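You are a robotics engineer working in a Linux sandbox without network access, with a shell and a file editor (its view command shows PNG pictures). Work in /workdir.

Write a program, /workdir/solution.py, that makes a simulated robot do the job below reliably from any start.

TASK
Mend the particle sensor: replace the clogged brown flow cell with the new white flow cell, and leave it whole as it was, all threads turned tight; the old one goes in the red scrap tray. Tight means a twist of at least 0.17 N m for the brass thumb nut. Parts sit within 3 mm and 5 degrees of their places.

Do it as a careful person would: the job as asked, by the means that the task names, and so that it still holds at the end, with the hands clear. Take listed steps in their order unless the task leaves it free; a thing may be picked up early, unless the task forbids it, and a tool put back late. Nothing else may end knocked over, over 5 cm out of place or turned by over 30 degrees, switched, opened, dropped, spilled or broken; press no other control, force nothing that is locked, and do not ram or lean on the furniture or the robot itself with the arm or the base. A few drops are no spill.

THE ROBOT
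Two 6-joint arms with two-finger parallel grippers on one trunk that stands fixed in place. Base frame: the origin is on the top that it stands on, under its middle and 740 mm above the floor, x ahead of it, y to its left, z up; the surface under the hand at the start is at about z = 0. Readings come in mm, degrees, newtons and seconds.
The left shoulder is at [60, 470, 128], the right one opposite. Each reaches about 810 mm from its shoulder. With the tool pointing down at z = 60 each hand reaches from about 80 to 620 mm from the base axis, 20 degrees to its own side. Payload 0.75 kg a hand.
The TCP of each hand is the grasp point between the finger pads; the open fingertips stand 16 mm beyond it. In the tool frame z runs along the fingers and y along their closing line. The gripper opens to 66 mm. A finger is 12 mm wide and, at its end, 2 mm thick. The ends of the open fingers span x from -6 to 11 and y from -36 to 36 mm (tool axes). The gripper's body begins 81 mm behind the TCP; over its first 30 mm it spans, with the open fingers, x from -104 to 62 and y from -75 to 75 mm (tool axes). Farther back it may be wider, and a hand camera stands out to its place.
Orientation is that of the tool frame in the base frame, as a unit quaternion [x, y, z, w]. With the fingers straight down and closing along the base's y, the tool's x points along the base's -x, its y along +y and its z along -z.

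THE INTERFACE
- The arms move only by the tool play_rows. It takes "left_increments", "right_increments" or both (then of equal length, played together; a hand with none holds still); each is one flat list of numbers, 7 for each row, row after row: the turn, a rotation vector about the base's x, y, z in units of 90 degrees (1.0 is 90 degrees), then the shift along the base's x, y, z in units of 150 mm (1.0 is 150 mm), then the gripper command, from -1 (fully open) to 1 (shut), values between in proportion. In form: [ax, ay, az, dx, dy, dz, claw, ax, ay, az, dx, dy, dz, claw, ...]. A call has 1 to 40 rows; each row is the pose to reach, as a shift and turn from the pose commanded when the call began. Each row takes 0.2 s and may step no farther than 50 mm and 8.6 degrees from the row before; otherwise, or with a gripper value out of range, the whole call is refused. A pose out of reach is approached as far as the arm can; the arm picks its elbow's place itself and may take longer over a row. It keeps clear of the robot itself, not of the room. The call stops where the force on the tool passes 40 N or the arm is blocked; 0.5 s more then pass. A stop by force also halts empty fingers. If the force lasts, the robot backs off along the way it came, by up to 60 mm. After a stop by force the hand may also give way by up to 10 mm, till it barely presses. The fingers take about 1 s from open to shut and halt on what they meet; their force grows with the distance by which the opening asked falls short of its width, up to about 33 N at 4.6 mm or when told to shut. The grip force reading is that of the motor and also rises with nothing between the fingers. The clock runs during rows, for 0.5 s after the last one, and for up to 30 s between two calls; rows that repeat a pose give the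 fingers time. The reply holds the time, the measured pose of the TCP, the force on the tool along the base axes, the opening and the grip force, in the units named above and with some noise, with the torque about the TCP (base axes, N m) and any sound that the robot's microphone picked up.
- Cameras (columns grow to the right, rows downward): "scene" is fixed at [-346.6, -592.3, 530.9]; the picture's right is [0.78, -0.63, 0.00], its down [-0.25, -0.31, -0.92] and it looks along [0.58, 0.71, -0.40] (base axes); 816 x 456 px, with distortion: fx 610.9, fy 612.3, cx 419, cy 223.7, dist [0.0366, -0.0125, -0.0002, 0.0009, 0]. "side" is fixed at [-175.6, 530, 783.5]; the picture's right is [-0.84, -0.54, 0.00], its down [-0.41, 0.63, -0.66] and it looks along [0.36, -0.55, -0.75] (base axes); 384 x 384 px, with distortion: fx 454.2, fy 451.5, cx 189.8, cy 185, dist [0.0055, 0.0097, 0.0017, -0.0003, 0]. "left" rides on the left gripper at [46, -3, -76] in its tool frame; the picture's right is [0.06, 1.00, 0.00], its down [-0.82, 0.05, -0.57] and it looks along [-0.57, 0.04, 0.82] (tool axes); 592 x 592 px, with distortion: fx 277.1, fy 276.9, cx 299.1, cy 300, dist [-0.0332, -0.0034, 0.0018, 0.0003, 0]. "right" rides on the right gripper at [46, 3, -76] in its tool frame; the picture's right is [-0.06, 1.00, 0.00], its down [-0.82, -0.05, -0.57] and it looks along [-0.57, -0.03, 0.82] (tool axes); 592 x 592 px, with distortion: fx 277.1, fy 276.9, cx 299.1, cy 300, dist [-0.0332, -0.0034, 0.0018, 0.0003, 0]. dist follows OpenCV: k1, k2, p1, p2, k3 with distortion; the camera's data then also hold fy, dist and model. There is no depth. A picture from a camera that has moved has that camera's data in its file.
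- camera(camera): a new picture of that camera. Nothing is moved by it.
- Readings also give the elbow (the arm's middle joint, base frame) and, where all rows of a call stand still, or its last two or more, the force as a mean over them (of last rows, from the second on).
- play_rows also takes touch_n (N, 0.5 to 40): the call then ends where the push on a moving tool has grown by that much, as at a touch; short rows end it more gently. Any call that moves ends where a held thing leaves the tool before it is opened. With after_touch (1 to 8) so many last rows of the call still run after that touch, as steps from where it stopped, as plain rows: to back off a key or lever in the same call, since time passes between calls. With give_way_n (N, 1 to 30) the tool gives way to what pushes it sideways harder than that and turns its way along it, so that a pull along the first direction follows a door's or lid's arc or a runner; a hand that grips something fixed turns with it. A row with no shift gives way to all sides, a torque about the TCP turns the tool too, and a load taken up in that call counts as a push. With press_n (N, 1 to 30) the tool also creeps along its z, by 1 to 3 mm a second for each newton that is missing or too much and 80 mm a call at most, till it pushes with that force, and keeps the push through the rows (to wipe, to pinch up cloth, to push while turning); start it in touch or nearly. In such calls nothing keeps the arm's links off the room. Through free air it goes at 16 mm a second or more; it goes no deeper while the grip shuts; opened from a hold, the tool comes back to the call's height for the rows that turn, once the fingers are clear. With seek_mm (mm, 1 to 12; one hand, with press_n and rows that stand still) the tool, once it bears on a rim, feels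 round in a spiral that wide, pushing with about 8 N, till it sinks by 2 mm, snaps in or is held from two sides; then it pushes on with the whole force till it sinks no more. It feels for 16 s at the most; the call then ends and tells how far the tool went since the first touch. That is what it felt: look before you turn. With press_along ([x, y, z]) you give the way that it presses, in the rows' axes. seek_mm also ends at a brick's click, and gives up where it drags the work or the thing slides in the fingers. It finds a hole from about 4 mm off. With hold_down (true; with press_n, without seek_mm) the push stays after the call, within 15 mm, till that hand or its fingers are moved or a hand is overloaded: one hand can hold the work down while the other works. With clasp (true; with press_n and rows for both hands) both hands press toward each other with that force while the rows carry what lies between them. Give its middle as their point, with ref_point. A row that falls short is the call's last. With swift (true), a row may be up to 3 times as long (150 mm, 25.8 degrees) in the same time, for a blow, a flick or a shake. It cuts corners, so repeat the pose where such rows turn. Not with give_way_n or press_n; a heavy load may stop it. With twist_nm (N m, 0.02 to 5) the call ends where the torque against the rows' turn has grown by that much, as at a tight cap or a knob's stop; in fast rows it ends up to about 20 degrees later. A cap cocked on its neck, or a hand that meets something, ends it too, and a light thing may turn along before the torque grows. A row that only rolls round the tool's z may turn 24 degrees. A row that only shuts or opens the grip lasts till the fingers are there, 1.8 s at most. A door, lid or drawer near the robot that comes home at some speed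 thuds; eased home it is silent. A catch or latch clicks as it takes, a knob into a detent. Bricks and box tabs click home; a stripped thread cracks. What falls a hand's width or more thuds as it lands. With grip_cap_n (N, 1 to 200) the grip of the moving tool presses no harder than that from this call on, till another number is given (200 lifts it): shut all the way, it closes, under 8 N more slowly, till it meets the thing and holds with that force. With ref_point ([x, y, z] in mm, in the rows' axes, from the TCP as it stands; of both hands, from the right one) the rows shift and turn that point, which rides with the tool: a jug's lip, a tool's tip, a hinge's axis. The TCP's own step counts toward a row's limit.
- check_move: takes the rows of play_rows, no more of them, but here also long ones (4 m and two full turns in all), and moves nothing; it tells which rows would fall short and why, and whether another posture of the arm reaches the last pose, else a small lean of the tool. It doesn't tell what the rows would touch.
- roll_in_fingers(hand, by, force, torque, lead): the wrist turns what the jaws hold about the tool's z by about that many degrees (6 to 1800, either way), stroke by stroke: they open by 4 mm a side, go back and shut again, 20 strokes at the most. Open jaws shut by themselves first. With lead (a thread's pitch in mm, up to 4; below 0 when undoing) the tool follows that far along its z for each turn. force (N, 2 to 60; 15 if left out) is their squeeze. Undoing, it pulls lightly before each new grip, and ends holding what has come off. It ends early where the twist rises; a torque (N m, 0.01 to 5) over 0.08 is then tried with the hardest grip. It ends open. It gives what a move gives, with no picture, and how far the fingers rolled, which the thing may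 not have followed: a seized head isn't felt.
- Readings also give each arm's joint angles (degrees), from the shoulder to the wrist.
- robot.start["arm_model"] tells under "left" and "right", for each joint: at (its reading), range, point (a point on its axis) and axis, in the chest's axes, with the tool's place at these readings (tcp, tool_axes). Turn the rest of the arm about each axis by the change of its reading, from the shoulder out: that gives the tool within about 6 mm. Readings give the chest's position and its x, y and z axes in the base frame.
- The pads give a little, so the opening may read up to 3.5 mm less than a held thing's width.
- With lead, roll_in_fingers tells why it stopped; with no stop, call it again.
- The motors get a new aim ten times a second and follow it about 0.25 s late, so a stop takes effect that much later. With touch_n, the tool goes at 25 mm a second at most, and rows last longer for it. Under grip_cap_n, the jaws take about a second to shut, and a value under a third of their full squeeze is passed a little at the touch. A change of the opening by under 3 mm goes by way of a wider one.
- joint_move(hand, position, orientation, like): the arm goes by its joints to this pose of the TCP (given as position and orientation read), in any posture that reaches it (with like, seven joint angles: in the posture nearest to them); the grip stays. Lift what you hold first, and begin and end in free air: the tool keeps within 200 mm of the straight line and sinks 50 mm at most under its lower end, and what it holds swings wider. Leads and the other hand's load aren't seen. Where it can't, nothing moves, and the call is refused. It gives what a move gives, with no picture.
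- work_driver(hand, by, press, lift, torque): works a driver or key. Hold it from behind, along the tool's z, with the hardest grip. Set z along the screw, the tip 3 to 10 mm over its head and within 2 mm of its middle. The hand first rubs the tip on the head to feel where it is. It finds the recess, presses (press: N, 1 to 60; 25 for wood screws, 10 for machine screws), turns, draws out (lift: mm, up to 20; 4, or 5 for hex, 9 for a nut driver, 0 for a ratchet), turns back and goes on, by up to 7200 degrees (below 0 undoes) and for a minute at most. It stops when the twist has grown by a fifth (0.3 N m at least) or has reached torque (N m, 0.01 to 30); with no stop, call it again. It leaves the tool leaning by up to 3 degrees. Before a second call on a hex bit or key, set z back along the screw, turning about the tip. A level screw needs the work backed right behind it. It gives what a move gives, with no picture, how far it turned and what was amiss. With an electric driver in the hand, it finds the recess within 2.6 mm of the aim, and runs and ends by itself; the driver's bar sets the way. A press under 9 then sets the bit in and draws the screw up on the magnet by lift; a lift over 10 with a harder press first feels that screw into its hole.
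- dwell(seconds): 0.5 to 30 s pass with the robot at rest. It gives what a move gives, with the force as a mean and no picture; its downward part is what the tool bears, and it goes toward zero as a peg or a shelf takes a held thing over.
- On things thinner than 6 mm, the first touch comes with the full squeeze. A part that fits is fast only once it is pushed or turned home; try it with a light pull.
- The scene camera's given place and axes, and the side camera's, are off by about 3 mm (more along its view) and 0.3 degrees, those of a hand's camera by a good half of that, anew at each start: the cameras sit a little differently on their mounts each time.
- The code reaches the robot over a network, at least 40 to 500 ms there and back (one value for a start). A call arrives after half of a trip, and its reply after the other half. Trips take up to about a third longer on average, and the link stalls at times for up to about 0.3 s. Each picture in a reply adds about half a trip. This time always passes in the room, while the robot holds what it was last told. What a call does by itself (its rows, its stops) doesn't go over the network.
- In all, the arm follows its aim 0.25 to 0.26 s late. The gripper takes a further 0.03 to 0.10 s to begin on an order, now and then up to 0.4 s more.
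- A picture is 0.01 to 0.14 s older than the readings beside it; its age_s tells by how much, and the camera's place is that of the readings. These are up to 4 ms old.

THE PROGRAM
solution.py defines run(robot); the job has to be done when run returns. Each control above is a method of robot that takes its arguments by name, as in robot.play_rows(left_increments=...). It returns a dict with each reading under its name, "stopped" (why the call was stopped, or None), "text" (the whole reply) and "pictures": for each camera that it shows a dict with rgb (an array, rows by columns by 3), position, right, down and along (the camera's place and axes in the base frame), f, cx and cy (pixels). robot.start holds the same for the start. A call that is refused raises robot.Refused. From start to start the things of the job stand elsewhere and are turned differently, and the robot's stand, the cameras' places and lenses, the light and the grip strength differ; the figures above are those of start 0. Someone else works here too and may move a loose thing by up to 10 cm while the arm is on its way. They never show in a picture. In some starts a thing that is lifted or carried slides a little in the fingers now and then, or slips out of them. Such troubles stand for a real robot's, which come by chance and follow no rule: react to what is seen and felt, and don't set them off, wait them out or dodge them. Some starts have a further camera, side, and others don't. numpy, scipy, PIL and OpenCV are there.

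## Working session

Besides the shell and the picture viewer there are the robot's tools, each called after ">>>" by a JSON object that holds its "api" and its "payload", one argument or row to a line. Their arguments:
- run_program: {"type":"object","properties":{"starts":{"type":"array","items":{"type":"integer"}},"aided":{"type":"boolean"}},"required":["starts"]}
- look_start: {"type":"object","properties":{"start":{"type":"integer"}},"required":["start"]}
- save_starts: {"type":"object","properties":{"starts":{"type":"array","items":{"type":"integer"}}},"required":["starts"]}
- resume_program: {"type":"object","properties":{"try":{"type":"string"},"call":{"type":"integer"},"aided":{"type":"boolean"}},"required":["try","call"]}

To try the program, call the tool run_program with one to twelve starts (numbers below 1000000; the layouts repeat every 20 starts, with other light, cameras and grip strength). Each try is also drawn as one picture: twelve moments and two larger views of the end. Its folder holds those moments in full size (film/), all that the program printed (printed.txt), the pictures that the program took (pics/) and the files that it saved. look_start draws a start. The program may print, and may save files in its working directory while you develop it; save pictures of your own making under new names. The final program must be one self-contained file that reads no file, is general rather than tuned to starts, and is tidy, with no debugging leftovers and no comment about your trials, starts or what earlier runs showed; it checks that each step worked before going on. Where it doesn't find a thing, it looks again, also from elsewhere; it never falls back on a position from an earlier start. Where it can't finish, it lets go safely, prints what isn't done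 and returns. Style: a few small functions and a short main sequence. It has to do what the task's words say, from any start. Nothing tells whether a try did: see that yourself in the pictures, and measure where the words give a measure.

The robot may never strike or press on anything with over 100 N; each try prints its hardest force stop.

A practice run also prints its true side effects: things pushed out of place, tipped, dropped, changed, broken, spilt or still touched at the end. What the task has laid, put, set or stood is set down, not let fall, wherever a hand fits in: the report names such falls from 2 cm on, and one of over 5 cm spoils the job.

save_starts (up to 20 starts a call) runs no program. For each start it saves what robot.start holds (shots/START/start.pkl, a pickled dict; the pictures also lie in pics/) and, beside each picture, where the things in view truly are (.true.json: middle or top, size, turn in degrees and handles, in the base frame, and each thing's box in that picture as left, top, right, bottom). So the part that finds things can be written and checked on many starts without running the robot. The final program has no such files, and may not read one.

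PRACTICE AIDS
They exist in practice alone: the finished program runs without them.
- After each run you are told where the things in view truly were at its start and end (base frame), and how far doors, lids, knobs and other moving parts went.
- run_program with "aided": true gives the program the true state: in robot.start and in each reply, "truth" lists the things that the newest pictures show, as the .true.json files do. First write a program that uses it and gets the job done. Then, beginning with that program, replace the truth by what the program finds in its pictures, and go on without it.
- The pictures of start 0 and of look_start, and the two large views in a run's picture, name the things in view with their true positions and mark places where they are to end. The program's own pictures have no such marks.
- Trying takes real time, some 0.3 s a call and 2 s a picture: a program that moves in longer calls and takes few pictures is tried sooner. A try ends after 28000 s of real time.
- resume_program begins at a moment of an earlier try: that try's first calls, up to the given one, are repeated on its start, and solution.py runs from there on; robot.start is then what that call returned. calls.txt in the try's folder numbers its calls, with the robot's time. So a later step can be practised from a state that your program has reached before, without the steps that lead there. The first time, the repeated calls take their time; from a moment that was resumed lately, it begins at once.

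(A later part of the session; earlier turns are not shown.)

```bash
cd /workdir; cat job.py
```

```text
from things import *
import copy
import itertools

CARRY = 114.0
TIGHT = 0.17
WRIST = 165.0
NUT_TRAVEL = 6.1
VANTAGES = [((150, 260), -70, 15), ((150, 260), -20, 15), ((170, 350), -60, -10),
            ((130, 170), -90, 0), ((240, 220), -110, 0), ((70, 230), -120, 0), ((200, 330), 10, 0)]
STANCES = [((0, 120, 200), -90), ((40, 70, 160), -135), ((0, 60, 150), -90), ((-40, 70, 160), -45),
           ((-45, 40, 150), 0), ((-60, 170, 150), -70)]


def up(T, mm):
    return moved(T, (0, 0, mm))


def hand_points(opening):
    """Points on the fingers, the gripper's body and the camera, in the tool's frame."""
    z = np.linspace(16, -70, 8)
    flare = np.interp(-z, (-16, 36), (3, 21))
    fingers = [np.c_[side * (5 + flare), way * (opening / 2 + flare), z] for side in (-1, 1) for way in (-1, 1)]
    return np.vstack(fingers + [lattice(np.linspace(-104, 62, 12), np.linspace(-75, 75, 11), [-81]),
                                lattice([46, 70], [-22, 0, 22], [-62])])


class Bench:
    """What is known of the things on the bench, in the sensor's frame, and the ways of looking at them."""

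    def __init__(self, robot):
        self.arms = [Arm(robot, hand) for hand in ("left", "right")]
        self.sensor = Thing("sensor", CLOSED, "blue", flat_face(88, (28, 90)), np.eye(4), np.arange(-75, 91, 15))
        self.tray = Thing("scrap tray", TRAY, "red", flat_face(20, (50, 65)), None, np.arange(0, 180, 30))
        self.leaflet = Thing("leaflet", LEAFLET, "white", LEAFLET_FACE, None, np.arange(-45, 46, 15))
        self.nuts = [Part("thumb nut", NUT, "brass", 19.5, 8, frame((0, y, 88)), 45) for y in (-74, 74)]
        self.hood = Part("hood", HOOD, "blue", 47, 12, frame((0, 0, 30)))
        self.bar = Part("keeper bar", BAR, "red", 19.5, 12, frame((0, 0, 68)))
        self.old = Part("brown flow cell", CELL, "brown", 50, 16, frame((0, 0, 18)), 180)
        self.new = Part("white flow cell", CELL, "white", 50, 16, frame((0, 0, 18)), 180)
        self.new.pose = None
        self.parts = [*self.nuts, self.hood, self.bar, self.old, self.new]
        self.things = [self.sensor, self.tray, self.leaflet, *self.parts]

    def others(self, thing):
        return [t for t in self.things if t is not thing and t.pose is not None]

    def in_the_way(self, thing):
        return [(t.shape, t.pose) for t in self.others(thing) if t is self.sensor or t in self.parts]

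    def area(self, T=None, reach=130):
        """The bench within the arms' reach, or the part of it round a pose."""
        if T is not None:
            return T[0, 3] - reach, T[0, 3] + reach, T[1, 3] - reach, T[1, 3] + reach
        x, y = self.arms[0].base()[:2, 3]
        return x - 70, x + 520, y - 480, y + 480

    def look(self, arm):
        view = arm.look()
        if arm.bench is None:
            arm.bench = bench_tint(view)
        view.bench = arm.bench
        for part in self.parts:
            if arm.part is part:
                part.pose = arm.tool() @ part.held
        return view

    def travel(self, arm, goal, within=None):
        """Up, across above everything, and down to a pose; the other arm makes room first."""
        for other in self.arms:
            if other is not arm and other.busy:
                self.withdraw(other)
        arm.busy = True
        height = CARRY + (arm.part.grip_height if arm.part else 26)
        here = arm.tool()
        if np.hypot(*(goal - here)[:2, 3]) > 12 or np.abs(gap_between(goal, here)[3:]).max() > 12:
            if here[2, 3] < height - 4:
                arm.go(up(here, height - here[2, 3]))
            if goal[2, 3] < height - 4:
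                arm.go(up(goal, height - goal[2, 3]))
        arm.go(goal, within=within)

    def vantage(self, arm, k):
        (x, y), yaw, lean = VANTAGES[k]
        return arm.base() @ downward((x, arm.side * y, 250), arm.side * yaw, lean)

    def withdraw(self, arm):
        arm.go(up(arm.tool(), max(0, CARRY + 26 - arm.tool()[2, 3])))
        arm.go(self.vantage(arm, 2), step=45)
        arm.busy = False

    def look_from(self, arm, T):
        self.travel(arm, T)
        return self.look(arm)

    def spot_sensor(self, arm, view):
        """Look for the closed sensor in a picture taken by an arm that knows only roughly where it is."""
        for T in scan(self.sensor, [view], [], self.area(np.eye(4))):
            guesses = [nudged(T, np.r_[0, 0, dz, 0, 0, turn]) for dz, turn in lattice(range(-30, 31, 15), range(-12, 13, 4))]
            T, share, cov = max((fit_pose(view, CLOSED, G, (30, 30, 30, 8, 8, 8), reaches=(5, 3, 2, 2, 2))
                                 for G in search_pose(view, CLOSED, guesses, 44)), key=lambda fit: fit[1])
            if share > 0.8 and abs(T[2, 3]) < 60 and T[2, 2] > 0.97:
                arm.expect(T)
                arm.sighted(view, T, cov)
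                return True
        return False

    def sight(self, arm, view, pixels=0):
        """Let the arm learn where it truly is from a picture of the sensor."""
        shape, others = self.sensor.shape, [] if self.sensor.shape is CLOSED else self.in_the_way(self.sensor)
        T = search_pose(view, shape, [np.eye(4)], pixels)[0] if pixels else np.eye(4)
        T, share, cov = fit_pose(view, shape, T, (20, 20, 20, 5, 5, 5) if pixels else (3, 3, 3, 1, 1, 1), others,
                                 (5, 3, 2, 2))
        if share > 0.7:
            arm.sighted(view, T, cov)
            arm.place_view(view)
        return share > 0.7

    def calibrate(self, arm):
        """Let an arm learn its errors by looking at the sensor from all round; gives the pictures."""
        views = []
        for (x, y, z), yaw in STANCES * 2:
            poses = (downward((x, arm.side * (y + more), z), arm.side * yaw) for more in range(0, 300, 20))
            T = next((T for T in poses if arm.effort(T) < 1.5), None)
            if T is not None and len(arm.sightings) < len(STANCES):
                views.append(self.look_from(arm, T))
                if not (arm.sightings and self.sight(arm, views[-1], pixels=24)):
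                    self.spot_sensor(arm, arm.place_view(views[-1]))
        if len(arm.sightings) < 4:
            raise Trouble(f"the {arm.hand} camera doesn't make out the sensor")
        return views

    def survey(self):
        """Find the sensor, let both arms learn their errors at it, and find the loose things."""
        wide = []
        for arm in self.arms:
            arm.settle()
        for k in range(len(VANTAGES)):
            for arm in self.arms:
                arm.go(self.vantage(arm, k), step=45)
                wide.append((arm, self.look(arm)))
            rough = next(scan(self.sensor, [view for _, view in wide], [], self.area()), None) if k > 1 else None
            if rough is not None:
                break
        else:
            raise Trouble("the sensor isn't to be seen")
        close = []
        for arm in self.arms:
            arm.expect(rough)
            close += [(arm, view) for view in self.calibrate(arm)]
            rough = inv(arm.base())
            self.things.append(Thing("arm", ARM_FOOT, pose=arm.base() @ frame((60, arm.side * 470, 0))))
        self.things.append(Thing("mast", MAST, pose=arm.base()))
        self.sensor.shape = OPENED
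        wide, close = ([arm.place_view(view) for arm, view in views] for views in (wide, close))
        self.leaflet.pose = next(scan(self.leaflet, wide, self.others(self.leaflet), self.area()), None)
        self.find(self.tray, wide)
        self.find(self.new, wide + close)

    def recognise(self, view, part, T, yaws=(0,), pixels=14):
        """Fit the edges of a part that stands on the bench near T: its pose and the share of edges found."""
        fits, others = [(T, 0.0)], self.in_the_way(part)
        for G in search_pose(view, part.shape, [T @ frame(turn=(0, 0, yaw)) for yaw in yaws], pixels, others):
            G = on_bench(G, T[2, 3], view.T[:3, 3], part.face[0][2, 3] * 0.8)
            fits.append(fit_pose(view, part.shape, G, (10, 10, 2.5, 0.4, 0.4, 10), others, (4, 3, 2, 2))[:2])
        T, share = max(fits, key=lambda fit: fit[1])
        return on_bench(T, T[2, 3]), share

    def detect(self, thing, views, area):
        """Find a thing in these pictures, by colour and then by shape."""
        for T in scan(thing, views, self.others(thing), area):
            if thing in self.parts:
                seeing = [v for v in views if v.sees(v.project(apply(T, thing.outline))).mean() > 0.8]
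                seeing.sort(key=lambda view: np.linalg.norm((view.T - T)[:3, 3]))
                yaws = [0] if thing.round else np.arange(-8, 9, 4) if len(thing.yaws) > 1 else np.arange(0, 180, 10)
                T, share = max((self.recognise(v, thing, T, yaws) for v in seeing[:3]), key=lambda fit: fit[1],
                               default=(T, 0))
                if share < 0.6:
                    continue
                if thing.pose is not None and abs((heading(T) - heading(thing.pose) + 180) % 360 - 180) > 90:
                    T = T @ frame(turn=(0, 0, 180))
            thing.pose = T
            return True
        return False

    def find(self, thing, views=()):
        """Find a thing in the pictures at hand, or else look for it from one place after another."""
        if views and self.detect(thing, views, self.area()):
            return
        places = [(arm, self.vantage(arm, k)) for k in range(len(VANTAGES)) for arm in self.arms if not arm.part]
        if thing.pose is not None:
            places.sort(key=lambda place: np.hypot(*(place[1] - thing.pose)[:2, 3]))
        for arm, T in places:
            if arm.effort(T) < np.inf and self.detect(thing, [self.look_from(arm, T)], self.area()):
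                return
        raise Trouble(f"the {thing.name} isn't to be seen")

    def check(self, arm, part, pixels=14):
        """Look whether a part is still about where it was, and take its pose afresh."""
        view = self.look(arm)
        if on_sensor(part.pose):
            self.sight(arm, view)
        if part.seated():
            T, share, _ = fit_pose(view, part.shape, part.pose, (2, 2, 2, 1.5, 1.5, 2), self.in_the_way(part), (4, 3, 2, 2))
        else:
            yaws = (0,) if part.round else (-4, 0, 4) + (86, 90, 94) * (part.symmetry == 180)
            T, share = self.recognise(view, part, part.pose, yaws, pixels)
        if share > 0.55:
            part.pose = T
        return share > 0.55 or self.detect(part, [view], self.area(part.pose))

    def pinpoint(self, arm, nut):
        """Measure exactly where a nut stands on the hood, between the fingers."""
        view = self.look(arm)
        self.sight(arm, view)
        view.free[:] = 1
        T = on_bench(search_pose(view, NUT, [nut.pose], 16)[0], nut.seat[2, 3], view.T[:3, 3], 15)
        nut.pose, share, _ = fit_pose(view, NUT, T, (3, 3, 0.02, 0.02, 0.02, 1), (), (4, 3, 2, 2))
        if share < 0.5:
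            raise Trouble("the thumb nut doesn't stand on the hood")

    def regard(self, arm):
        """See how the part lies in the fingers now; it can slide between the pads and turn about their axis."""
        part, view = arm.part, self.look(arm)
        own = copy.copy(view)
        own.T, own.free = arm.eye(), np.ones_like(view.free)
        pitches = [0] if part.round else range(-16, 17, 4)
        slides = [frame((0, 0, dz), (0, pitch, 0)) @ part.held for dz, pitch in lattice((-4, 0, 4, 8), pitches)]
        fits = []
        for k, G in enumerate([part.held] + search_pose(own, part.shape, slides, 16, keep=3)):
            d = gap_between(G @ arm.hold, np.eye(4))
            prior = frame(d[:3] * [1, 0, 1], (0, d[4], 0)) @ inv(arm.hold)
            T, share, _ = fit_pose(own, part.shape, G, (3, 1.5, 3, 0.4, 0.1 if part.round else 3, 0.4), (), (4, 3, 2, 2), prior)
            fits.append((share + 0.04 * (k == 0), T))
        share, held = max(fits, key=lambda fit: fit[0])
        if share > 0.45:
            part.held = held
        part.pose = arm.tool() @ part.held
        return view


def effort(bench, arm, part, T, hold):
    """What it costs to have the hand on a part that lies at T: for stretching, and for lack of room."""
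    tool = T @ hold
    cost = arm.effort(tool)
    if cost < np.inf:
        cost = max(cost, arm.effort(up(tool, CARRY - T[2, 3])))
    if cost < np.inf:
        points = apply(tool, hand_points(part.opening))
        room = min(t.distance(points).min() for t in bench.others(part) if not (on_sensor(T) and on_sensor(t.pose)))
        cost += max(0, 25 - room) / 6 if room > 4 else np.inf
    return cost


def plan(bench, part, goals, ways=None):
    """The cheapest arm, hold and goal for moving a part, or None. goals: (cost, pose), cheapest first."""
    ways = ways or [(cost + effort(bench, arm, part, part.pose, hold), arm, hold)
                    for arm in bench.arms for cost, hold in part.holds()]
    least, best = np.inf, None
    for first, arm, hold in sorted(ways, key=lambda way: way[0]):
        for second, goal in goals:
            if first + second >= least:
                break
            cost = first + second + effort(bench, arm, part, goal, hold)
            if cost < least:
                least, best = cost, (arm, hold, goal)
    return best


def free_spots(bench, part):
    """Places to set a part down: roomy, near its seat and well within an arm's reach."""
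    base = bench.arms[0].base()
    half = part.shape[0].hi
    rim = lattice(np.linspace(-half[0], half[0], 3), np.linspace(-half[1], half[1], 7), [min(half[2], 25)])
    spots = lattice(np.arange(0, 420, 15), np.arange(-420, 421, 15), (0, 45, 90, -45) if len(part.yaws) > 1 else [0])
    poses = np.array([base @ frame((x, y, 0), (0, 0, yaw)) for x, y, yaw in spots])
    X = rim @ poses[:, :3, :3].transpose(0, 2, 1) + poses[:, None, :3, 3]
    reach = np.hypot(spots[:, 0] - 60, np.abs(spots[:, 1]) - 470)
    cost = np.hypot(*(poses - part.seat)[:, :2, 3].T) / 100 + np.abs(spots[:, 2]) / 150 + np.maximum(0, reach - 480) / 40
    cost[(apply(inv(base), X)[..., 0].min(1) < -40) | (reach < 190)] = np.inf
    for other in bench.others(part):
        room = other.distance(X).min(1)
        wanted = 90 if other is bench.new else 50
        cost += np.where(room > 18, np.maximum(0, wanted - room) / 20, np.inf)
    if bench.leaflet.pose is not None:
        cost[apply(inv(bench.leaflet.pose), X)[..., 0].max(1) > -18] = np.inf
    goals = []
    while len(goals) < 16 and cost.min() < np.inf:
        k = cost.argmin()
        goals.append((cost[k], on_bench(poses[k], 0)))
        cost[np.abs(spots - spots[k]).max(1) < 35] = np.inf
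    return [(c, T @ frame(turn=(0, 0, yaw))) for c, T in goals for yaw in (range(0, 360, 90) if len(part.yaws) == 1 else [0])]


def in_tray(bench, part):
    return [(0, up(bench.tray.pose, 4) @ frame(turn=(0, 0, yaw))) for yaw in range(0, 360, 30)]


def at_seat(bench, part):
    return [(0, T) for T in part.alike(part.seat)]


def lower(arm, start, way, step=3.0):
    """From a pose, go straight down in short steps till something bears the tool. False if nothing does."""
    for depth in np.arange(step, way + step, step):
        before = arm.tool()[2, 3]
        done = arm.follow(arm.path(up(start, -depth), 35)[-1:], free=False)
        z, push = arm.tool()[2, 3], arm.reply[arm.hand + "_ft_force"][2]
        if not done or before - z < 0.4 * step and (z - start[2, 3] + depth > 3.5 or push > 15):
            return True
    return False


def holding(arm, part):
    return arm.opening == 0 and abs(arm.gap - part.width + 0.3) < 2.2


def over_stud(arm, nut, turned, wrist):
    """The tool's pose for gripping a nut that stands so many degrees from tight, with the wrist wound thus."""
    T = up(nut.seat, np.clip(turned / 360, 0, NUT_TRAVEL)) @ downward((0, 0, nut.grip_height))
    return T @ frame(turn=(0, 0, wrist - arm.readings_for(T)[5] * arm.chain.spin))


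def regrip(arm, nut, turned, wrist):
    arm.grip(nut.width + 13)
    arm.roll(wrist - arm.wound())
    goal = over_stud(arm, nut, turned, wrist)
    if arm.off(goal) > 1.1:
        arm.go(goal, within=1)
    arm.grip(0)
    if not holding(arm, nut):
        raise Trouble("the thumb nut isn't on its stud")


def comes_off(arm):
    """Pull lightly at what the fingers hold; let go of the pull if it stays."""
    start = arm.tool()
    for pull in (4, 8):
        arm.follow(arm.path(up(start, pull), 35)[-1:], free=False)
        if arm.tool()[2, 3] - start[2, 3] > 3.5:
            return True
    arm.follow(arm.path(start, 35)[-1:], free=False)
    arm.relax()
    return False


def unscrew(arm, nut):
    for stroke in range(14):
        regrip(arm, nut, stroke * 2 * WRIST, WRIST)
        arm.roll(-2 * WRIST)
        if stroke >= nut.strokes - 1 and comes_off(arm):
            return
    raise Trouble("the thumb nut doesn't come off")


def twist(arm):
    return arm.reply[arm.hand + "_wrist_torque"][2]


def tighten(arm, idle):
    """Turn on in small steps, reading the twist. The greatest twist that two readings in a row bore out."""
    twists = [0.0, 0.0]
    while len(twists) < 20 and arm.wound() < WRIST and min(twists[-2:]) < 1.5 * TIGHT:
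        arm.roll(2 if twists[-1] > TIGHT else 5)
        twists.append(twist(arm) - idle)
    return max(map(min, twists, twists[1:]))


def screw_on(arm, nut, left):
    """Run a nut down its stud, about so many degrees, and tighten it."""
    arm.part, idle = None, [0.0]
    for _ in range(12):
        nut.pose, nut.strokes = up(nut.seat, max(0, left / 360)), 1
        regrip(arm, nut, left, -WRIST)
        if arm.roll(2 * WRIST, step=23.5 if left > 400 else 9, twist_nm=0.2):
            idle.append(twist(arm))
        elif tighten(arm, np.median(idle)) > 1.3 * TIGHT:
            if left - (arm.wound() + WRIST) > 360:
                raise Trouble("the thumb nut binds before it is down")
            return
        left -= arm.wound() + WRIST
    raise Trouble("the thumb nut doesn't get tight")


def pick(bench, part, goals):
    """Take a part up, in a way that suits one of the goals; gives the arm and that goal."""
    for _ in range(6):
        way = plan(bench, part, goals(bench, part))
        if way is None:
            return None
        arm, hold, goal = way
        screwed, expected = part.round and part.seated(), part.pose
        arm.settle()
        arm.grip(part.opening)
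        bench.travel(arm, up(part.pose @ hold, 50))
        if not bench.check(arm, part, pixels=30):
            bench.find(part)
        elif np.abs(gap_between(part.pose, expected)).max() < 12:
            arm.go(up(part.pose @ hold, 24), within=1.5)
            if bench.check(arm, part) and np.abs(gap_between(part.pose, expected)).max() < 15:
                break
    else:
        raise Trouble(f"the {part.name} isn't where the hand looks for it")
    if screwed:
        arm.go(part.seat @ hold, step=12)
        unscrew(arm, part)
    else:
        arm.go(on_bench(part.pose, part.pose[2, 3]) @ hold, step=12, within=1)
        arm.grip(0)
    if not holding(arm, part):
        raise Trouble(f"the fingers didn't get the {part.name}")
    arm.part, arm.hold, part.held = part, hold, inv(hold)
    arm.draw(part.entry + 8 if part.seated() else 12)
    bench.regard(arm)
    return arm, goal


def let_go(bench, arm, part, pose):
    if not part.round or not on_sensor(pose):
        arm.relax()
    arm.part, part.pose = None, pose
    arm.grip(part.opening)
    arm.go(up(arm.tool(), 45), step=20)
    if not bench.check(arm, part):
        raise Trouble(f"the {part.name} doesn't stand where it was put")


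def set_down(bench, arm, part, goal):
    bench.travel(arm, up(goal, 40) @ inv(part.held))
    bench.regard(arm)
    arm.go(up(goal, 11) @ inv(part.held), step=15, within=2)
    if not lower(arm, arm.tool(), 27):
        raise Trouble(f"nothing bears the {part.name}")
    T = arm.tool() @ part.held
    let_go(bench, arm, part, on_bench(T, T[2, 3]))


def scrap(bench, arm, part, goal):
    """Stand a part in the tray, wherever that is by the time the hand gets there."""
    for _ in range(4):
        before = bench.tray.pose
        bench.travel(arm, up(goal, CARRY - 4) @ inv(part.held))
        if not bench.detect(bench.tray, [bench.look(arm)], bench.area(before, 160)):
            bench.find(bench.tray)
        way = plan(bench, part, in_tray(bench, part), [(0, arm, arm.hold)])
        if way is None:
            break
        if np.hypot(*(bench.tray.pose - before)[:2, 3]) < 15:
            return set_down(bench, arm, part, moved(goal, (bench.tray.pose - before)[:3, 3]))
        goal = way[2]
    raise Trouble("the hand doesn't get over the scrap tray")


def insert(bench, arm, part, goal):
    """Lead a part onto its guides and down to its seat."""
    def height():
        return (arm.tool() @ part.held - goal)[2, 3]

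    bench.travel(arm, up(goal, part.entry + 14) @ inv(part.held))
    for _ in range(4):
        for gap, within in ((7, 2), (3.5, 0.7)):
            bench.sight(arm, bench.regard(arm))
            over = up(goal, part.entry + gap) @ inv(part.held)
            arm.go(over, step=12, within=within)
        lower(arm, over, part.entry + 12)
        if height() > part.entry / 3:
            arm.seek()
        if height() < part.entry / 3:
            let_go(bench, arm, part, goal)
            if np.abs(gap_between(part.pose, goal)).max() > 3:
                raise Trouble(f"the {part.name} doesn't sit right")
            return
        arm.draw(part.entry + 10 - height())
    raise Trouble(f"the {part.name} doesn't go home")


def square_up(bench, arm, nut, goal):
    """Stand a held nut on the hood beside its stud and grip it afresh, so that it sits square and at a known depth."""
    over = moved(goal, (0, -goal[1, 3] / 2, 9)) @ inv(nut.held)
    bench.travel(arm, over)
    if not lower(arm, over, 21):
        raise Trouble("the hood doesn't bear the thumb nut")
    arm.relax()
    arm.part, nut.pose = None, on_bench(arm.tool() @ nut.held, goal[2, 3])
    arm.grip(nut.width + 10)
    bench.pinpoint(arm, nut)
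    arm.go(nut.pose @ arm.hold, within=1)
    arm.grip(0)
    bench.pinpoint(arm, nut)
    arm.part, nut.held = nut, inv(arm.tool()) @ nut.pose
    arm.go(up(arm.tool(), 15), step=12)


def start_thread(bench, arm, nut, goal):
    """Put a held nut on its stud and give it a first stroke. The degrees turned, or 0 if the thread didn't take."""
    arm.go(up(goal, 14) @ inv(nut.held), step=12)
    bench.sight(arm, bench.look(arm))
    over = up(goal, 10.5) @ inv(nut.held)
    arm.go(over, step=12, within=0.7)
    lower(arm, over, 12, step=2)
    if (arm.tool() @ nut.held - goal)[2, 3] > NUT_TRAVEL + 0.4:
        arm.seek()
        arm.follow(arm.path(up(goal, NUT_TRAVEL - 3) @ inv(nut.held), 35)[-1:], free=False)
    start = arm.wound()
    arm.roll(WRIST - start, twist_nm=0.2)
    return 0 if comes_off(arm) else arm.wound() - start


def fasten(bench, arm, nut, goal):
    goal = over_stud(arm, nut, 0, -WRIST + 8) @ inv(arm.hold)
    for _ in range(6):
        square_up(bench, arm, nut, goal)
        turned = start_thread(bench, arm, nut, goal)
        if turned:
            break
        arm.draw(12)
        bench.regard(arm)
    else:
        raise Trouble("the thumb nut's thread doesn't take")
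    screw_on(arm, nut, NUT_TRAVEL * 360 - turned)
    let_go(bench, arm, nut, nut.seat)
    if nut.pose[2, 3] > nut.seat[2, 3] + 3.5:
        raise Trouble("the thumb nut isn't down")


def free_hands(bench):
    """Set down what is still held and bring the hands up."""
    for arm in bench.arms:
        part = arm.part
        if part and holding(arm, part):
            arm.draw(max(0, CARRY + part.grip_height - arm.tool()[2, 3]))
            way = plan(bench, part, free_spots(bench, part), [(0, arm, arm.hold)])
            if way:
                set_down(bench, arm, part, way[2])
        elif arm.busy:
            if part:
                arm.part, part.pose = None, on_bench(arm.tool() @ part.held, 0)
            arm.settle()
            arm.grip(min(OPEN, arm.gap + 14))
            bench.withdraw(arm)
            if part:
                bench.find(part)


def move(bench, part, goals, put):
    """Bring a part to one of its goals, by way of the bench if no hold serves both ends; start over on trouble."""
    for _ in range(6):
        try:
            taken = pick(bench, part, goals)
            if taken:
                return put(bench, taken[0], part, taken[1])
            taken = pick(bench, part, free_spots)
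            if taken is None:
                raise Trouble(f"no hand gets at the {part.name}")
            set_down(bench, taken[0], part, taken[1])
        except Trouble as trouble:
            print(f"{trouble}; trying again")
            free_hands(bench)
    raise Trouble(f"the {part.name} couldn't be moved")


def run(robot):
    bench = Bench(robot)
    steps = [("take off", part, free_spots, set_down) for part in (*bench.nuts, bench.hood, bench.bar)]
    steps += [("scrap", bench.old, in_tray, scrap)]
    steps += [("put in", part, at_seat, insert) for part in (bench.new, bench.bar, bench.hood)]
    steps += [("tighten", nut, at_seat, fasten) for nut in bench.nuts]
    try:
        bench.survey()
        while steps:
            move(bench, *steps[0][1:])
            steps.pop(0)
        print("The sensor is mended.")
    except (Trouble, robot.Refused) as trouble:
        print(f"Stopped: {trouble}. Not done:", ", ".join(f"{verb} the {part.name}" for verb, part, *_ in steps))
    for arm in bench.arms:
        if arm.busy and not arm.part:
            bench.withdraw(arm)
```

```bash
cd /workdir; cat summ.py; cat lk.py; cat dev.py | head -100; cat mont.py; ls runs | tail -30; python3 summ.py 021 | cut -c1-220 | head -120
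```

```text
"""python3 summ.py 021 : short digest of dev logs"""
import sys,glob,re,pickle,numpy as np
for d in sorted(glob.glob(f'runs/{sys.argv[1]}_start*'),key=lambda d:int(d.split('start')[1])):
    L=open(d+'/log.txt').read().split('\n'); out=[]
    for l in L:
        w=l.split()
        if len(w)<3 or not w[0].isdigit(): continue
        if w[2]=='move': out.append(f"|{w[3][:2]}{w[1]}")
        elif w[2]=='plan:' and len(w)>3 and 'lean' in l: m=re.search(r'\((.).*?y(-?\d+) lean(\d+)',l); out.append(m[1]+(f"~{m[3]}" if m[3]!='0' else ''))
        elif w[2]=='seek:': out.append('seek')
        elif w[2]=='start_thread:': out.append('ok' if float(w[3]) else 'MISS')
        elif w[2]=='tighten:': out.append('t'+w[3][1:])
        elif w[2]=='TROUBLE': out.append(f"[{w[0]} {' '.join(w[5:])}]")
        elif w[2]=='find' and len(out): out.append('find')
        elif w[2]=='!!' and 'force' in l: out.append('FORCE'+w[0])
        elif w[2]=='regard:':
            v=[float(x) for x in re.search(r'\[(.*?)\]',l)[1].split()]
            if abs(v[2])>4.5 or abs(v[4])>4 or abs(v[0])>3.5: out.append(f"slid({v[0]:.0f},{v[2]:.0f},{v[4]:.0f})")
    o=[]
    for x in out:
        if not o or o[-1]!=x: o.append(x)
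    print(d.split('start')[1],' '.join(o)[:int(sys.argv[2]) if len(sys.argv)>2 else 420])
"""load the looks of a dev run: L=looks('019_start8'); L[call] -> View (with .eye, .gap, .hand)"""
import pickle,glob,os,re
from dev import *
from things import *
class Looks(dict):
    def __init__(s,run):
        s.run=run; V=pickle.load(open(f'runs/{run}/looks.pkl','rb'))
        F=sorted([f for f in glob.glob(f'runs/{run}/pics/*.png') if not os.path.basename(f).startswith('000')],key=lambda f:int(os.path.basename(f).split('_')[0]))
        assert len(F)==len(V),(len(F),len(V))
        s.meta={v[0]:(f,v) for f,v in zip(F,V)}
    def __missing__(s,n):
        f,(n,hand,q,T,eye,gap)=s.meta[n]; v=View(loadpic(f)); v.file=f; v.hand,v.q,v.T,v.eye,v.gap=hand,q,T.copy(),eye,gap
        tool=T@inv(eye)
        for side in (-1, 1):
            corners = (FINGER + [0, gap / 2, 0]) * [1, side, 1]
            outline = np.vstack([np.linspace(a, b, 8) for a, b in zip(corners, np.roll(corners, -1, 0))])
            uv = np.rint(v.project(apply(tool, outline))).astype(np.int32)
            cv2.fillPoly(v.free, [uv], 0); cv2.polylines(v.free, [uv], True, 0, 9)
        s[n]=v; return v
import numpy as np, json, cv2, pickle
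from PIL import Image
from scipy.spatial.transform import Rotation as Rot
from scipy.optimize import least_squares
np.set_printoptions(precision=2,suppress=True,linewidth=200)
def loadpic(f):
    d=json.load(open(f.replace('.png','.json')))
    d={k:(np.array(v) if isinstance(v,list) else v) for k,v in d.items()}
    d['rgb']=np.array(Image.open(f).convert('RGB'))
    return d
def campose(p):
    R=np.array([p['right'],p['down'],p['along']]).T
    u,s,v=np.linalg.svd(R); return u@v,np.array(p['position'],float)
def proj(p,R,t,X):
    Y=(np.atleast_2d(X)-t)@R
    x=Y[:,0]/Y[:,2];y=Y[:,1]/Y[:,2];r2=x*x+y*y
    k1,k2,p1,p2,k3=p['dist']
    g=1+k1*r2+k2*r2**2+k3*r2**3
    return np.c_[p['f']*(x*g+2*p1*x*y+p2*(r2+2*x*x))+p['cx'],p['fy']*(y*g+p1*(r2+2*y*y)+2*p2*x*y)+p['cy']]
def rays(p,R,uv):
    K=np.array([[p['f'],0,p['cx']],[0,p['fy'],p['cy']],[0,0,1]])
    n=cv2.undistortPointsIter(np.array(uv,float).reshape(-1,1,2),K,np.array(p['dist'],float),None,None,(3,50,1e-9)).reshape(-1,2)
    return np.c_[n,np.ones(len(n))]@R.T
def onz(p,R,t,uv,z):
    d=rays(p,R,uv); return t+d*((z-t[2])/d[:,2])[:,None]
def pnp(p,X,uv):
    R,t=campose(p)
    f=lambda x:(proj(p,Rot.from_rotvec(x[:3],degrees=True).as_matrix()@R,t+x[3:],X)-uv).ravel()
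    s=least_squares(f,np.zeros(6))
    return Rot.from_rotvec(s.x[:3],degrees=True).as_matrix()@R,t+s.x[3:],s.x,s.fun
from vis import *
def overlay(view,items,out=None,crop=None,s=3):
    im=view.rgb.copy(); x0,y0,x1,y1=crop or (0,0,im.shape[1],im.shape[0])
    im=im.copy(); im[view.free==0]=im[view.free==0]//2+np.array([60,0,60],np.uint8)
    im=cv2.resize(im[y0:y1,x0:x1],None,fx=s,fy=s,interpolation=cv2.INTER_CUBIC)
    for k,(shape,T) in enumerate(items):
        E=visible_edges(view,shape,T,[o for j,o in enumerate(items) if j!=k])
        if not len(E): continue
        uv,n=edge_pixels(view,E,T); off,st=find_edges(view,uv,n,2)
        for p,o,t in zip(uv,off,st):
            c=(0,255,0) if t>0 and abs(o)<1 else (255,0,0)
            cv2.circle(im,tuple(np.rint(((p-[x0,y0]+.5)*s-.5)*8).astype(int).tolist()),8,c,-1,cv2.LINE_AA,3)
    if out: Image.fromarray(im).save(out)
    return im
def grid(ims,cols,out):
    h=max(i.shape[0] for i in ims);w=max(i.shape[1] for i in ims)
    W=np.zeros((h*((len(ims)+cols-1)//cols),w*min(cols,len(ims)),3),np.uint8)
    for k,i in enumerate(ims): W[(k//cols)*h:(k//cols)*h+i.shape[0],(k%cols)*w:(k%cols)*w+i.shape[1]]=i
    Image.fromarray(W).save(out)
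def bbox(s):
    if isinstance(s,Box): return s.lo,s.hi

    return np.r_[s.c-s.r,s.z[0]],np.r_[s.c+s.r,s.z[1]]
def bundle(views,Ts,make,d,free,reaches=(4,3,2,2),intr=False,spread=(30,30,30,8,8,8),others=None,verbose=True):
    """views with object poses Ts; make(dict)->shape"""
    d=dict(d);Ts=[T.copy() for T in Ts];T0=[T.copy() for T in Ts]
    firm=np.diag(1/np.array(spread,float)**2)
    for reach in reaches:
        S=make(d);obs=[]
        for iv,(v,T) in enumerate(zip(views,Ts)):
            Es=[];idx=[]
            for k,s in enumerate(S):
                E=visible_edges(v,[s],T,[([o for o in S if o is not s],T)]+(others[iv] if others else []),pixels=3) if len(s.edges(apply(inv(T),v.T[:3,3]),2)) else np.zeros((0,7))
                Es.append(E);idx+=[k]*len(E)
            E=np.vstack(Es);idx=np.array(idx)
            B=np.array([bbox(s) for s in S]);sz=B[idx,1]-B[idx,0]
            fr=(E[:,:3]-B[idx,0])/np.where(np.abs(sz)>1e-9,sz,1)
            uv,n=edge_pixels(v,E,T);off,st=find_edges(v,uv,n,reach)
            obs.append((idx,fr,uv+off[:,None]*n,n,E[:,6]*np.minimum(st/25,1)))
        def res(i,T,B):
            idx,fr,g,n,w=obs[i]
            return ((g-views[i].project(apply(T,B[idx,0]+fr*(B[idx,1]-B[idx,0]))))*n).sum(1)
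        for it in range(4):
            B=np.array([bbox(s) for s in make(d)]);Bs=[np.array([bbox(s) for s in make({**d,k:d[k]+.01})]) for k in free]
            m=len(free)+(5 if intr else 0);H=np.eye(m)*1e-2;b=np.zeros(m);keep=[];allr=[]
            for i,T in enumerate(Ts):
                r=res(i,T,B);w=obs[i][4]/(1+(r/(0.3*reach))**2)**2;allr.append(r)
                Jp=np.stack([(r-res(i,nudged(T,.01*e),B))/.01 for e in np.eye(6)],1)
                Jd=[(r-res(i,T,Bk))/.01 for Bk in Bs]
                if intr:
                    v=views[i]
                    for a,e in [('f',[.1,.1]),('c',[.1,0]),('c',[0,.1]),('dist',[1e-4,0,0,0,0]),('dist',[0,1e-4,0,0,0])]:
                        o=getattr(v,a);setattr(v,a,o+e);Jd.append((r-res(i,T,B))/.1);setattr(v,a,o)
                Jd=np.stack(Jd,1)
                Ai=np.linalg.inv(Jp.T@(Jp*w[:,None])+firm);C=Jp.T@(Jd*w[:,None]);bp=Jp.T@(w*r)+firm@gap_between(T0[i],T)
                H+=Jd.T@(Jd*w[:,None])-C.T@Ai@C;b+=Jd.T@(w*r)-C.T@Ai@bp;keep.append((Ai,C,bp))
            x=np.linalg.solve(H,b)
            for k,dx in zip(free,x): d[k]+=dx
            if intr:
                for v in views: v.f=v.f+x[-5];v.c=v.c+x[-4:-2];v.dist=v.dist+np.r_[x[-2:]*1e-3,0,0,0]
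            Ts=[nudged(T,Ai@(bp-C@x)) for T,(Ai,C,bp) in zip(Ts,keep)]
        r=np.concatenate(allr);ww=np.concatenate([o[4] for o in obs])
        if verbose: print('reach',reach,'med',np.median(np.abs(r[ww>.3])).round(3),{k:round(float(d[k]),2) for k in free},(views[0].f,views[0].c,views[0].dist*1e3) if intr else '')
    if verbose: print('sd',np.sqrt(np.diag(np.linalg.inv(H)))*.3)
    return d,Ts
import sys
from PIL import Image, ImageDraw
def mont(files,out,cols=3,scale=1.0,crop=None):
    ims=[Image.open(f).convert('RGB') for f in files]
    if crop: ims=[i.crop(crop) for i in ims]
    ims=[i.resize((int(i.width*scale),int(i.height*scale)),Image.LANCZOS) for i in ims]
    w=max(i.width for i in ims);h=max(i.height for i in ims)
    W=Image.new('RGB',(w*min(cols,len(ims)),h*((len(ims)+cols-1)//cols)))
    for k,i in enumerate(ims):
        ImageDraw.Draw(i).text((3,3),files[k].split('/')[-1],fill=(255,0,255))
        W.paste(i,((k%cols)*w,(k//cols)*h))
    W.save(out)
if __name__=='__main__':
    import argparse
    a=argparse.ArgumentParser();a.add_argument('f',nargs='+');a.add_argument('-o',default='/workdir/v/m.png');a.add_argument('-c',type=int,default=3);a.add_argument('-s',type=float,default=1);a.add_argument('-x',default=None)
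    a=a.parse_args();mont(a.f,a.o,a.c,a.s,tuple(map(int,a.x.split(','))) if a.x else None)
016_start10
016_start13
016_start16
016_start19
016_start3
016_start4
016_start5
016_start6
016_start7
016_start8
016_start9
017_start5
018_start5
019_start0
019_start3
019_start4
019_start8
020_start8
021_start1
021_start10
021_start11
021_start13
021_start14
021_start16
021_start19
021_start2
021_start5
021_start6
021_start7
021_start9
1 [26 the left camera doesn't make out the sensor]
2 |th102 R |th222 L |ho344 R |ke396 R |br441 L find [254 the brown flow cell isn't to be seen] L find [303 the brown flow cell isn't to be seen] L find [352 the brown flow cell isn't to be seen] L find [401 the brown flo
5 |th88 R |th209 L |ho340 R |ke391 R |br434 L~20 |wh502 R |ke563 R |ho614 R |th666 R ok t.35 |th822 L [469 the thumb nut doesn't stand on the hood] R ok t.30
6 |th92 R |th209 L |ho328 L |ke376 R FORCE208 |br428 L |wh482 R |ke541 R |ho596 L |th657 R ok t.28 |th804 L find L ok t.29
7 |th97 R |th225 L |ho360 L |ke412 R |br465 L |wh520 R~20 seek |ke590 R seek |ho655 L |th718 R ok t.27 |th883 L ok t.29
9 |th91 R |th208 L |ho330 L |ke380 R |br431 L find [258 the brown flow cell isn't to be seen] L find [306 the brown flow cell isn't to be seen] L find [354 the brown flow cell isn't to be seen] L find [402 the brown flow
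10 |th96 R |th225 R |ho366 R |ke419 R |br469 L~20 |wh533 R |ke603 R |ho661 R |th731 R ok t.30 |th889 R ok t.29
11 [26 the left camera doesn't make out the sensor]
13 [26 the left camera doesn't make out the sensor]
14 |th123 R |th269 L |ho430 R |ke494 R |br551 L |wh619 R slid(0,5,1) slid(-1,9,6) |ke702 R |ho767 R [336 the hood slipped from the fingers] find R |th890 R ok t.29 |th1074 L ok t.30
16 [26 the left camera doesn't make out the sensor]
19 |th100 R |th243 L |ho380 R |ke438 R |br491 L~20 |wh557 R |ke628 R [314 the keeper bar slipped from the fingers] find R~20 find [342 the keeper bar couldn't be moved]
```

```bash
cd /workdir; cat t16.py; cat e1.py; ls shots | head -40; cat shots/0/pics/000_scene.true.json | head -150
```

```text
from lk import *
from job import *
import time,sys
class Rb: Refused=Exception
for run in sorted(glob.glob('runs/021*')+glob.glob('runs/019*')):
    run=run[5:]; s=int(run.split('start')[1]); r=Rb(); r.start=pickle.load(open(f'shots/{s}/start.pkl','rb')); b=Bench(r); L=Looks(run)
    S=[t for t in json.load(open(f'shots/{s}/pics/000_scene.true.json'))['things'] if 'hood' in t['name']][0]['centre'][:2]
    ns=sorted(L.meta); A={a.hand:a for a in b.arms}; W=[]
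    for n in ns[:6]:
        v=L[n]; a=A[v.hand]; a.bench=bench_tint(v) if a.bench is None else a.bench; v.bench=a.bench; W.append(a.place_view(v))
    t0=time.time(); T=next(scan(b.sensor,W,[],b.area()),None); out=[(T[:2,3]-S).round(),round(heading(T))]
    for a in b.arms:
        a.expect(T); vs=[L[n] for n in ns[6:18] if L.meta[n][1][1]==a.hand]
        for v in vs:
            v.bench=a.bench; a.place_view(v)
            out.append('s' if a.sightings and b.sight(a,v,pixels=24) else 'S' if b.spot_sensor(a,v) else '-')
        out.append((a.errors[15:17]-S).round()); T=inv(a.base())
    print(run,*out,round(time.time()-t0))
def on_plane(bench,arm,nut,guess):
    view=bench.look(arm); bench.sight(arm,view); view.free[:]=1
    G=on_bench(search_pose(view,nut.shape,[guess],10)[0],88,view.T[:3,3],15)
    T,share,_=fit_pose(view,nut.shape,G,(3,3,0.02,0.02,0.02,1),(),(4,3,2,2))
    _log('on_plane',T,share,_true(nut)); return T
def square_up(bench,arm,nut,goal):
    spot=moved(goal,(0,-0.5*goal[1,3],0))
    bench.travel(arm,up(spot,16)@inv(nut.held))
    arm.go(up(spot,7)@inv(nut.held),step=12)
    lower(arm,18)
    arm.relax(); T=on_bench(arm.tool()@nut.held,88); arm.part=None; nut.pose=T
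    arm.grip(nut.width+9)
    nut.pose=on_plane(bench,arm,nut,T)
    arm.go(nut.pose@up(arm.hold,-1),within=0.8)
    arm.grip(0)
    nut.pose=on_plane(bench,arm,nut,nut.pose)
    arm.part,nut.held=nut,inv(arm.tool())@nut.pose
    _log('held',gap_between(nut.held@arm.hold,np.eye(4)))
    arm.go(up(arm.tool(),15),step=12)
def experiment(robot,bench):
    nut=bench.nuts[0]
    arm,goal=pick(bench,nut,at_seat)
    goal=over_stud(arm,nut,0,-WRIST+8)@inv(arm.hold)
    square_up(bench,arm,nut,goal)
    for k,(dx,dy) in enumerate([(0,0),(1.5,0),(0,-2),(-2.5,0),(0,2.5),(0,0),(2,-2)]):
        _log('== trial',dx,dy)
        g=moved(goal,(dx,dy,0))
        arm.go(up(g,14)@inv(nut.held),step=12)
        bench.sight(arm,bench.look(arm)); _log('seen',nut.pose,_true(nut))
        arm.go(up(g,10.5)@inv(nut.held),step=12,within=0.7)
        lower(arm,12,2)
        arm.seek(); _log(arm.stop,_D.last.get('text','')[:0])
        bench.look(arm); _log('after',nut.pose,_true(nut))
        arm.draw(10)
        bench.look(arm); _log('lifted',nut.pose,_true(nut))
        t=[t for t in _D.last['truth'] if 'thumb' in t['name'] and t['foot_top_z'][0]>50][0]
        if t['tilt']>2: square_up(bench,arm,nut,goal)
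0
1
10
11
12
13
14
15
16
17
18
19
2
3
4
5
6
7
8
9
{"time_s": 0.0, "things": [{"name": "white flow cell", "centre": [189.0, -207.0, 31.0], "size": [24.0, 20.0, 62.0], "yaw": 20.0, "tilt": 0, "foot_top_z": [0.0, 62.0], "box": [542, 360, 566, 409]}, {"name": "blue sensor hood", "centre": [195.0, 0.0, 59.0], "size": [180.0, 56.0, 58.0], "yaw": -90.0, "tilt": 0, "foot_top_z": [30.0, 88.0], "box": [399, 254, 507, 346]}, {"name": "brass thumb nut", "centre": [195.0, 74.0, 95.0], "size": [25.0, 25.0, 15.0], "yaw": -90.0, "tilt": 0, "foot_top_z": [88.0, 103.0], "box": [411, 250, 426, 264]}, {"name": "brass thumb nut", "centre": [195.0, -74.0, 95.0], "size": [25.0, 25.0, 15.0], "yaw": -90.0, "tilt": 0, "foot_top_z": [88.0, 103.0], "box": [477, 286, 495, 302]}, {"name": "scrap", "top": [139.0, 231.0, 4.0], "size": [124.0, 94.0], "yaw": -64.0}, {"name": "sensor leaflet", "centre": [392.0, -135.0, 133.0], "size": [420.0, 193.0, 265.0], "yaw": -92.0, "tilt": 0, "foot_top_z": [0.0, 265.0], "box": [470, 124, 804, 424]}, {"name": "red scrap tray", "centre": [139.0, 231.0, 14.0], "size": [130.0, 100.0, 28.0], "yaw": -64.0, "tilt": 0, "foot_top_z": [0.0, 28.0], "box": [291, 252, 381, 302]}, {"name": "sealed swab carton", "centre": [555.0, 450.0, 28.0], "size": [170.0, 80.0, 55.0], "yaw": -85.0, "tilt": 0, "foot_top_z": [0.0, 55.0], "box": [399, 162, 474, 209]}]}
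```

```bash
cd /workdir; grep -l "slipped\|left the tool" runs/*/log.txt; for f in $(grep -l "left the tool" runs/*/log.txt); do echo == $f; grep -B7 -A8 "left the tool" $f | cut -c1-230; done | head -120
```

```text
runs/015_start0/log.txt
runs/019_start0/log.txt
runs/020_start8/log.txt
runs/021_start14/log.txt
runs/021_start19/log.txt
== runs/015_start0/log.txt
step wound 126.7 lag -3.3 tq [-0.02, 0.13, 0.4] [1.7, 10.9, -2.2] [(8.0, -44.0), (95.0, 7.0)] 19.9  
step wound 129.1 lag -4.9 tq [0.01, 0.12, 0.57] [1.4, 10.7, -3.4] [(8.0, -44.0), (95.0, 6.0)] 19.8  
step wound 135.4 lag -2.7 tq [0.01, 0.18, 0.24] [3.3, 16.0, -3.1] [(8.0, -44.0), (95.0, 6.0)] 19.7  
step wound 139.8 lag -2.3 tq [0.29, 0.06, 0.17] [3.5, 14.8, -7.5] [(8.0, -44.0), (95.0, 6.0)] 18.1  
step wound 143.6 lag -2.5 tq [0.28, 0.1, 0.28] [4.2, 16.2, -9.2] [(8.0, -44.0), (95.0, 6.0)] 17.2  
step wound 146.8 lag -3.4 tq [0.07, 0.26, 0.31] [5.6, 21.6, -6.6] [(8.0, -44.0), (95.0, 6.0)] 16.7  
step wound 151.1 lag -3.1 tq [0.31, 0.02, 0.32] [5.2, 20.2, -6.6] [(8.0, -44.0), (95.0, 6.0)] 16.5  
step wound 156.7 lag -0.0 tq [-0.1, -0.02, -0.03] [1.1, 1.9, 0.6] [(8.0, -44.0), (95.0, 6.0)] 0.1  stopped in row 3 (right hand): the held thing left the tool; the comma
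step wound 160.2 lag -0.5 tq [-0.06, 0.08, 0.02] [1.1, 2.1, 0.8] [(8.0, -44.0), (95.0, 6.0)] 0.1  
step wound 164.3 lag -0.5 tq [-0.1, 0.12, -0.03] [0.4, 1.3, 0.2] [(8.0, -44.0), (95.0, 6.0)] 0.1  
open wound 164.3 lag -0.5 tq [-0.08, -0.03, -0.01] [0.9, 0.8, 1.0] [(8.0, -44.0), (95.0, 6.0)] 39.9  
665 go right t 1361.7 at [ -4.18 -58.19 161.07] [-1.08 -1.31 -1.43 -0.34  0.18  0.3 ] F [1.0, 1.2, -0.7] [-0.06, 0.05, 0.01] gap 39.9 0.0  
668 go left t 1367.4 at [ 39.76 171.41 110.22] [-0.24  0.41 -0.78  0.24  0.1  -0.2 ] F [-1.1, 2.3, -2.2] [-0.15, -0.09, 0.02] gap 40.2 0.1  
670 go left t 1370.9 at [ 39.55 169.75  65.43] [-0.45 -1.25 -0.57 -0.37 -0.06  0.31] F [1.0, -1.3, -1.2] [-0.05, -0.04, -0.01] gap 45.4 0.0  
   locate nut 0.92 [ 41.48 169.83  -2.44  -0.     0.01   0.  ] [0.3  0.13 0.65 0.47 0.47 5.  ]
675 go left t 1378.7 at [ 41.41 169.1   39.5 ] [-0.07 -0.73 -0.06 -0.29  0.03  0.03] F [-0.1, 0.7, -1.8] [-0.1, -0.08, -0.02] gap 45.4 0.1  
== runs/019_start0/log.txt
 511  1022    go: R tool[0. -74. 110.]y-124 off [0.8 2.3 8.3 -0.6 -0.2 1.2] 1
 512  1024    regrip: 911.86 tool[0.6 -71.9 118.3]y-122 23.10
 522  1045    go: R tool[0. -74. 109.1]y-124 off [1.3 3. 9.6 -0.3 -0.3 1.2] 1
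 523  1047    regrip: 581.58 tool[0.8 -71.5 118.8]y-122 23.10
 533  1068    go: R tool[0. -74. 108.2]y-124 off [0.7 1.9 9.6 -0.7 -0.2 1.2] 1
 534  1069    regrip: 251.38 tool[0.5 -71.9 117.8]y-123 22.90
 535  1076    !!  stopped in row 29 (right hand): the torque grew by the amount asked; the commanded pose is now the measured on
 545  1087    !!  stopped in row 2 (right hand): the held thing left the tool; the commanded pose is now the measured one
 553  1096    tighten: 0.25 0.06 151.91 0.00
 554  1098   let_go  R thumb [0. -74. 88. 0. 0. 0.]
 557  1102    go: R tool[-17.8 -63.8 165.4]y-77 off [1.1 1.7 9.2 0.8 -0.9 0.2] 
 558  1102    sighted: R [-0.3 -0.6 -0.5 0.3 -0.5 0. ]
 558  1102    sight: 1.00
 558  1102    check: True thumb [-0.1 -74.8 86.6 0.2 0.2 0. ] 0.92 T[80, 178]z0y92t0 T[0, -74]z88y98t0
 558  1102 move thumb at_seat fasten cpu 90.32
 558  1102  plan: (L tool[0. 0. 19.5]y-45 lean0 [0. 74. 88. 0. 0. -45.])
== runs/020_start8/log.txt
 528  1062 sight: 1.00
 528  1062 on_plane [0.2 -36.9 88. 0. 0. 139.3] 0.75 T[39, 184]z0y44t0 T[1, -37]z88y123t0
 529  1066 go: R tool[0.2 -36.9 106.5]y-131 off [0.4 0.2 1.1 0.2 -0.1 -0. ] 0.80
 531  1068 sighted: R [-0. -0.5 -0.7 -0.1 -0. 0. ]
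 531  1068 sight: 1.00
 531  1068 on_plane [0.4 -37.6 88. 0. 0. 139.5] 0.63 T[39, 184]z0y44t0 T[1, -37]z88y123t0
 531  1068 held [-0.9 -0.4 -0. 0. -0.2 -0.3]
 532  1072 !!  stopped in row 6 (right hand): the held thing left the tool; the commanded pose is now the measured one
 533  1073 TROUBLE in go the thumb nut slipped from the fingers
Traceback (most recent call last):
  File "solution.py", line 1327, in run
    try: _run(_Robot(robot)) if robot.start.get('clock',0)<1 else _resume(robot)
                                                                  ~~~~~~~^^^^^^^
  File "solution.py", line 1322, in _resume
    exec(open('/workdir/'+cfg['code']).read(),_G); experiment(r,b)
                                                   ~~~~~~~~~~^^^^^
== runs/021_start14/log.txt
 325   783  go: R tool[-128.3 15.6 70.8]y90 off [-0.3 0.3 -1. -0.1 0.2 -0.3] 1.50
 326   783  recognise: hood [-128.2 15.9 -0.3 0.  0. -0.2] 1.00
 326   783  check: True hood [-128.2 15.9 -0.3 0.  0. -0.2] 1.00 T[-128, 16]z0y0t0
 330   793  go: R tool[-128.2 15.9 46.7]y90 off [0.9 0.3 1.4 0.1 -0.2 0.1] 1
 333   798  draw: tool[-127.6 15.6 57.9]y90 [0.6 1.7 -5.5]
 334   798  regard: [-0.5 0.1 1.5 0. 0.2 0.1] [-127.6 15.6 9.5 -0.5 -0. -0. ] [99.7 99.7 99.7 99.7] 55.50 T[-128, 16]z9y0t0
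 334   798  insert  R hood [0. 0. 30. 0. 0. 0.]
 335   803   !!  stopped in row 9 (right hand): the held thing left the tool; the commanded pose is now the measured one
 336   804   TROUBLE in go the hood slipped from the fingers
 336   804  free_hands 
 339   809   go: R tool[-127.7 14.7 163. ]y90 off [0.1 -0. 0.6 0. -0. -0. ] 
 340   814   go: R tool[-122.9 -347.8 250.3]y61 off [1.5 0.4 -0.7 0.1 0.1 0.2] 
 340   814   find  hood
 341   817    go: L tool[-163.5 169.5 250. ]y-90 off [1. -0.5 -0. 0.1 0.3 0. ] 
 342   817    recognise: hood [-116.2 6.9 0.1 0.  0.  2.2] 0.92
 342   817    detect: True hood [-116.2 6.9 0.1 0.  0.  2.2] T[-117, 6]z0y2t0
== runs/021_start19/log.txt
 302   656  go: R tool[140.1 -86.6 40.7]y89 off [0. 0.3 0.6 0. -0.1 -0.1] 1.50
 303   656  recognise: keeper [139.6 -86.8 -2.7 0. 0. -0.4] 1.00
 303   656  check: True keeper [139.6 -86.8 -2.7 0. 0. -0.4] 1.00 T[141, -87]z0y-1t0
 308   668  go: R tool[139.6 -86.8 16.8]y90 off [-0.4 -0.4 -0.6 0. -0.1 0.2] 1
 311   672  draw: tool[139.4 -87.4 28.7]y90 [0.3 0.4 -4.2]
 312   672  regard: [-0.4 -0.2 -0.7 0. -0.4 0.3] [139.7 -86.9 9.9 0.4 -0.1 -0.5] [91. 91. 90.9 91. ] 27.20 T[142, -87]z12y-1t0
 312   672  insert  R keeper [0. 0. 68. 0. 0. 0.]
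 313   676   !!  stopped in row 9 (right hand): the held thing left the tool; the commanded pose is now the measured one
 314   677   TROUBLE in go the keeper bar slipped from the fingers
 314   677  free_hands 
 317   682   go: R tool[138.1 -87.9 140. ]y90 off [-0.2 0.1 -0.4 -0.1 0.2 -0.1] 
 318   685   go: R tool[-23.6 -245.1 250.3]y60 off [1.9 1.4 0. -0.1 -0.1 0.3] 
 318   685   find  keeper
 319   689    go: R tool[45.6 -114.7 250.3]y110 off [-0.6 -0.7 -1.7 -0.2 0.4 0.2] 
 320   689    recognise: keeper [149.1 -90.3 -0.1 0. 0. 147.8] 0.45
 320   689    recognise: keeper [161.2 -71.4 -0.1 0. 0. 147.5] 0.29
```

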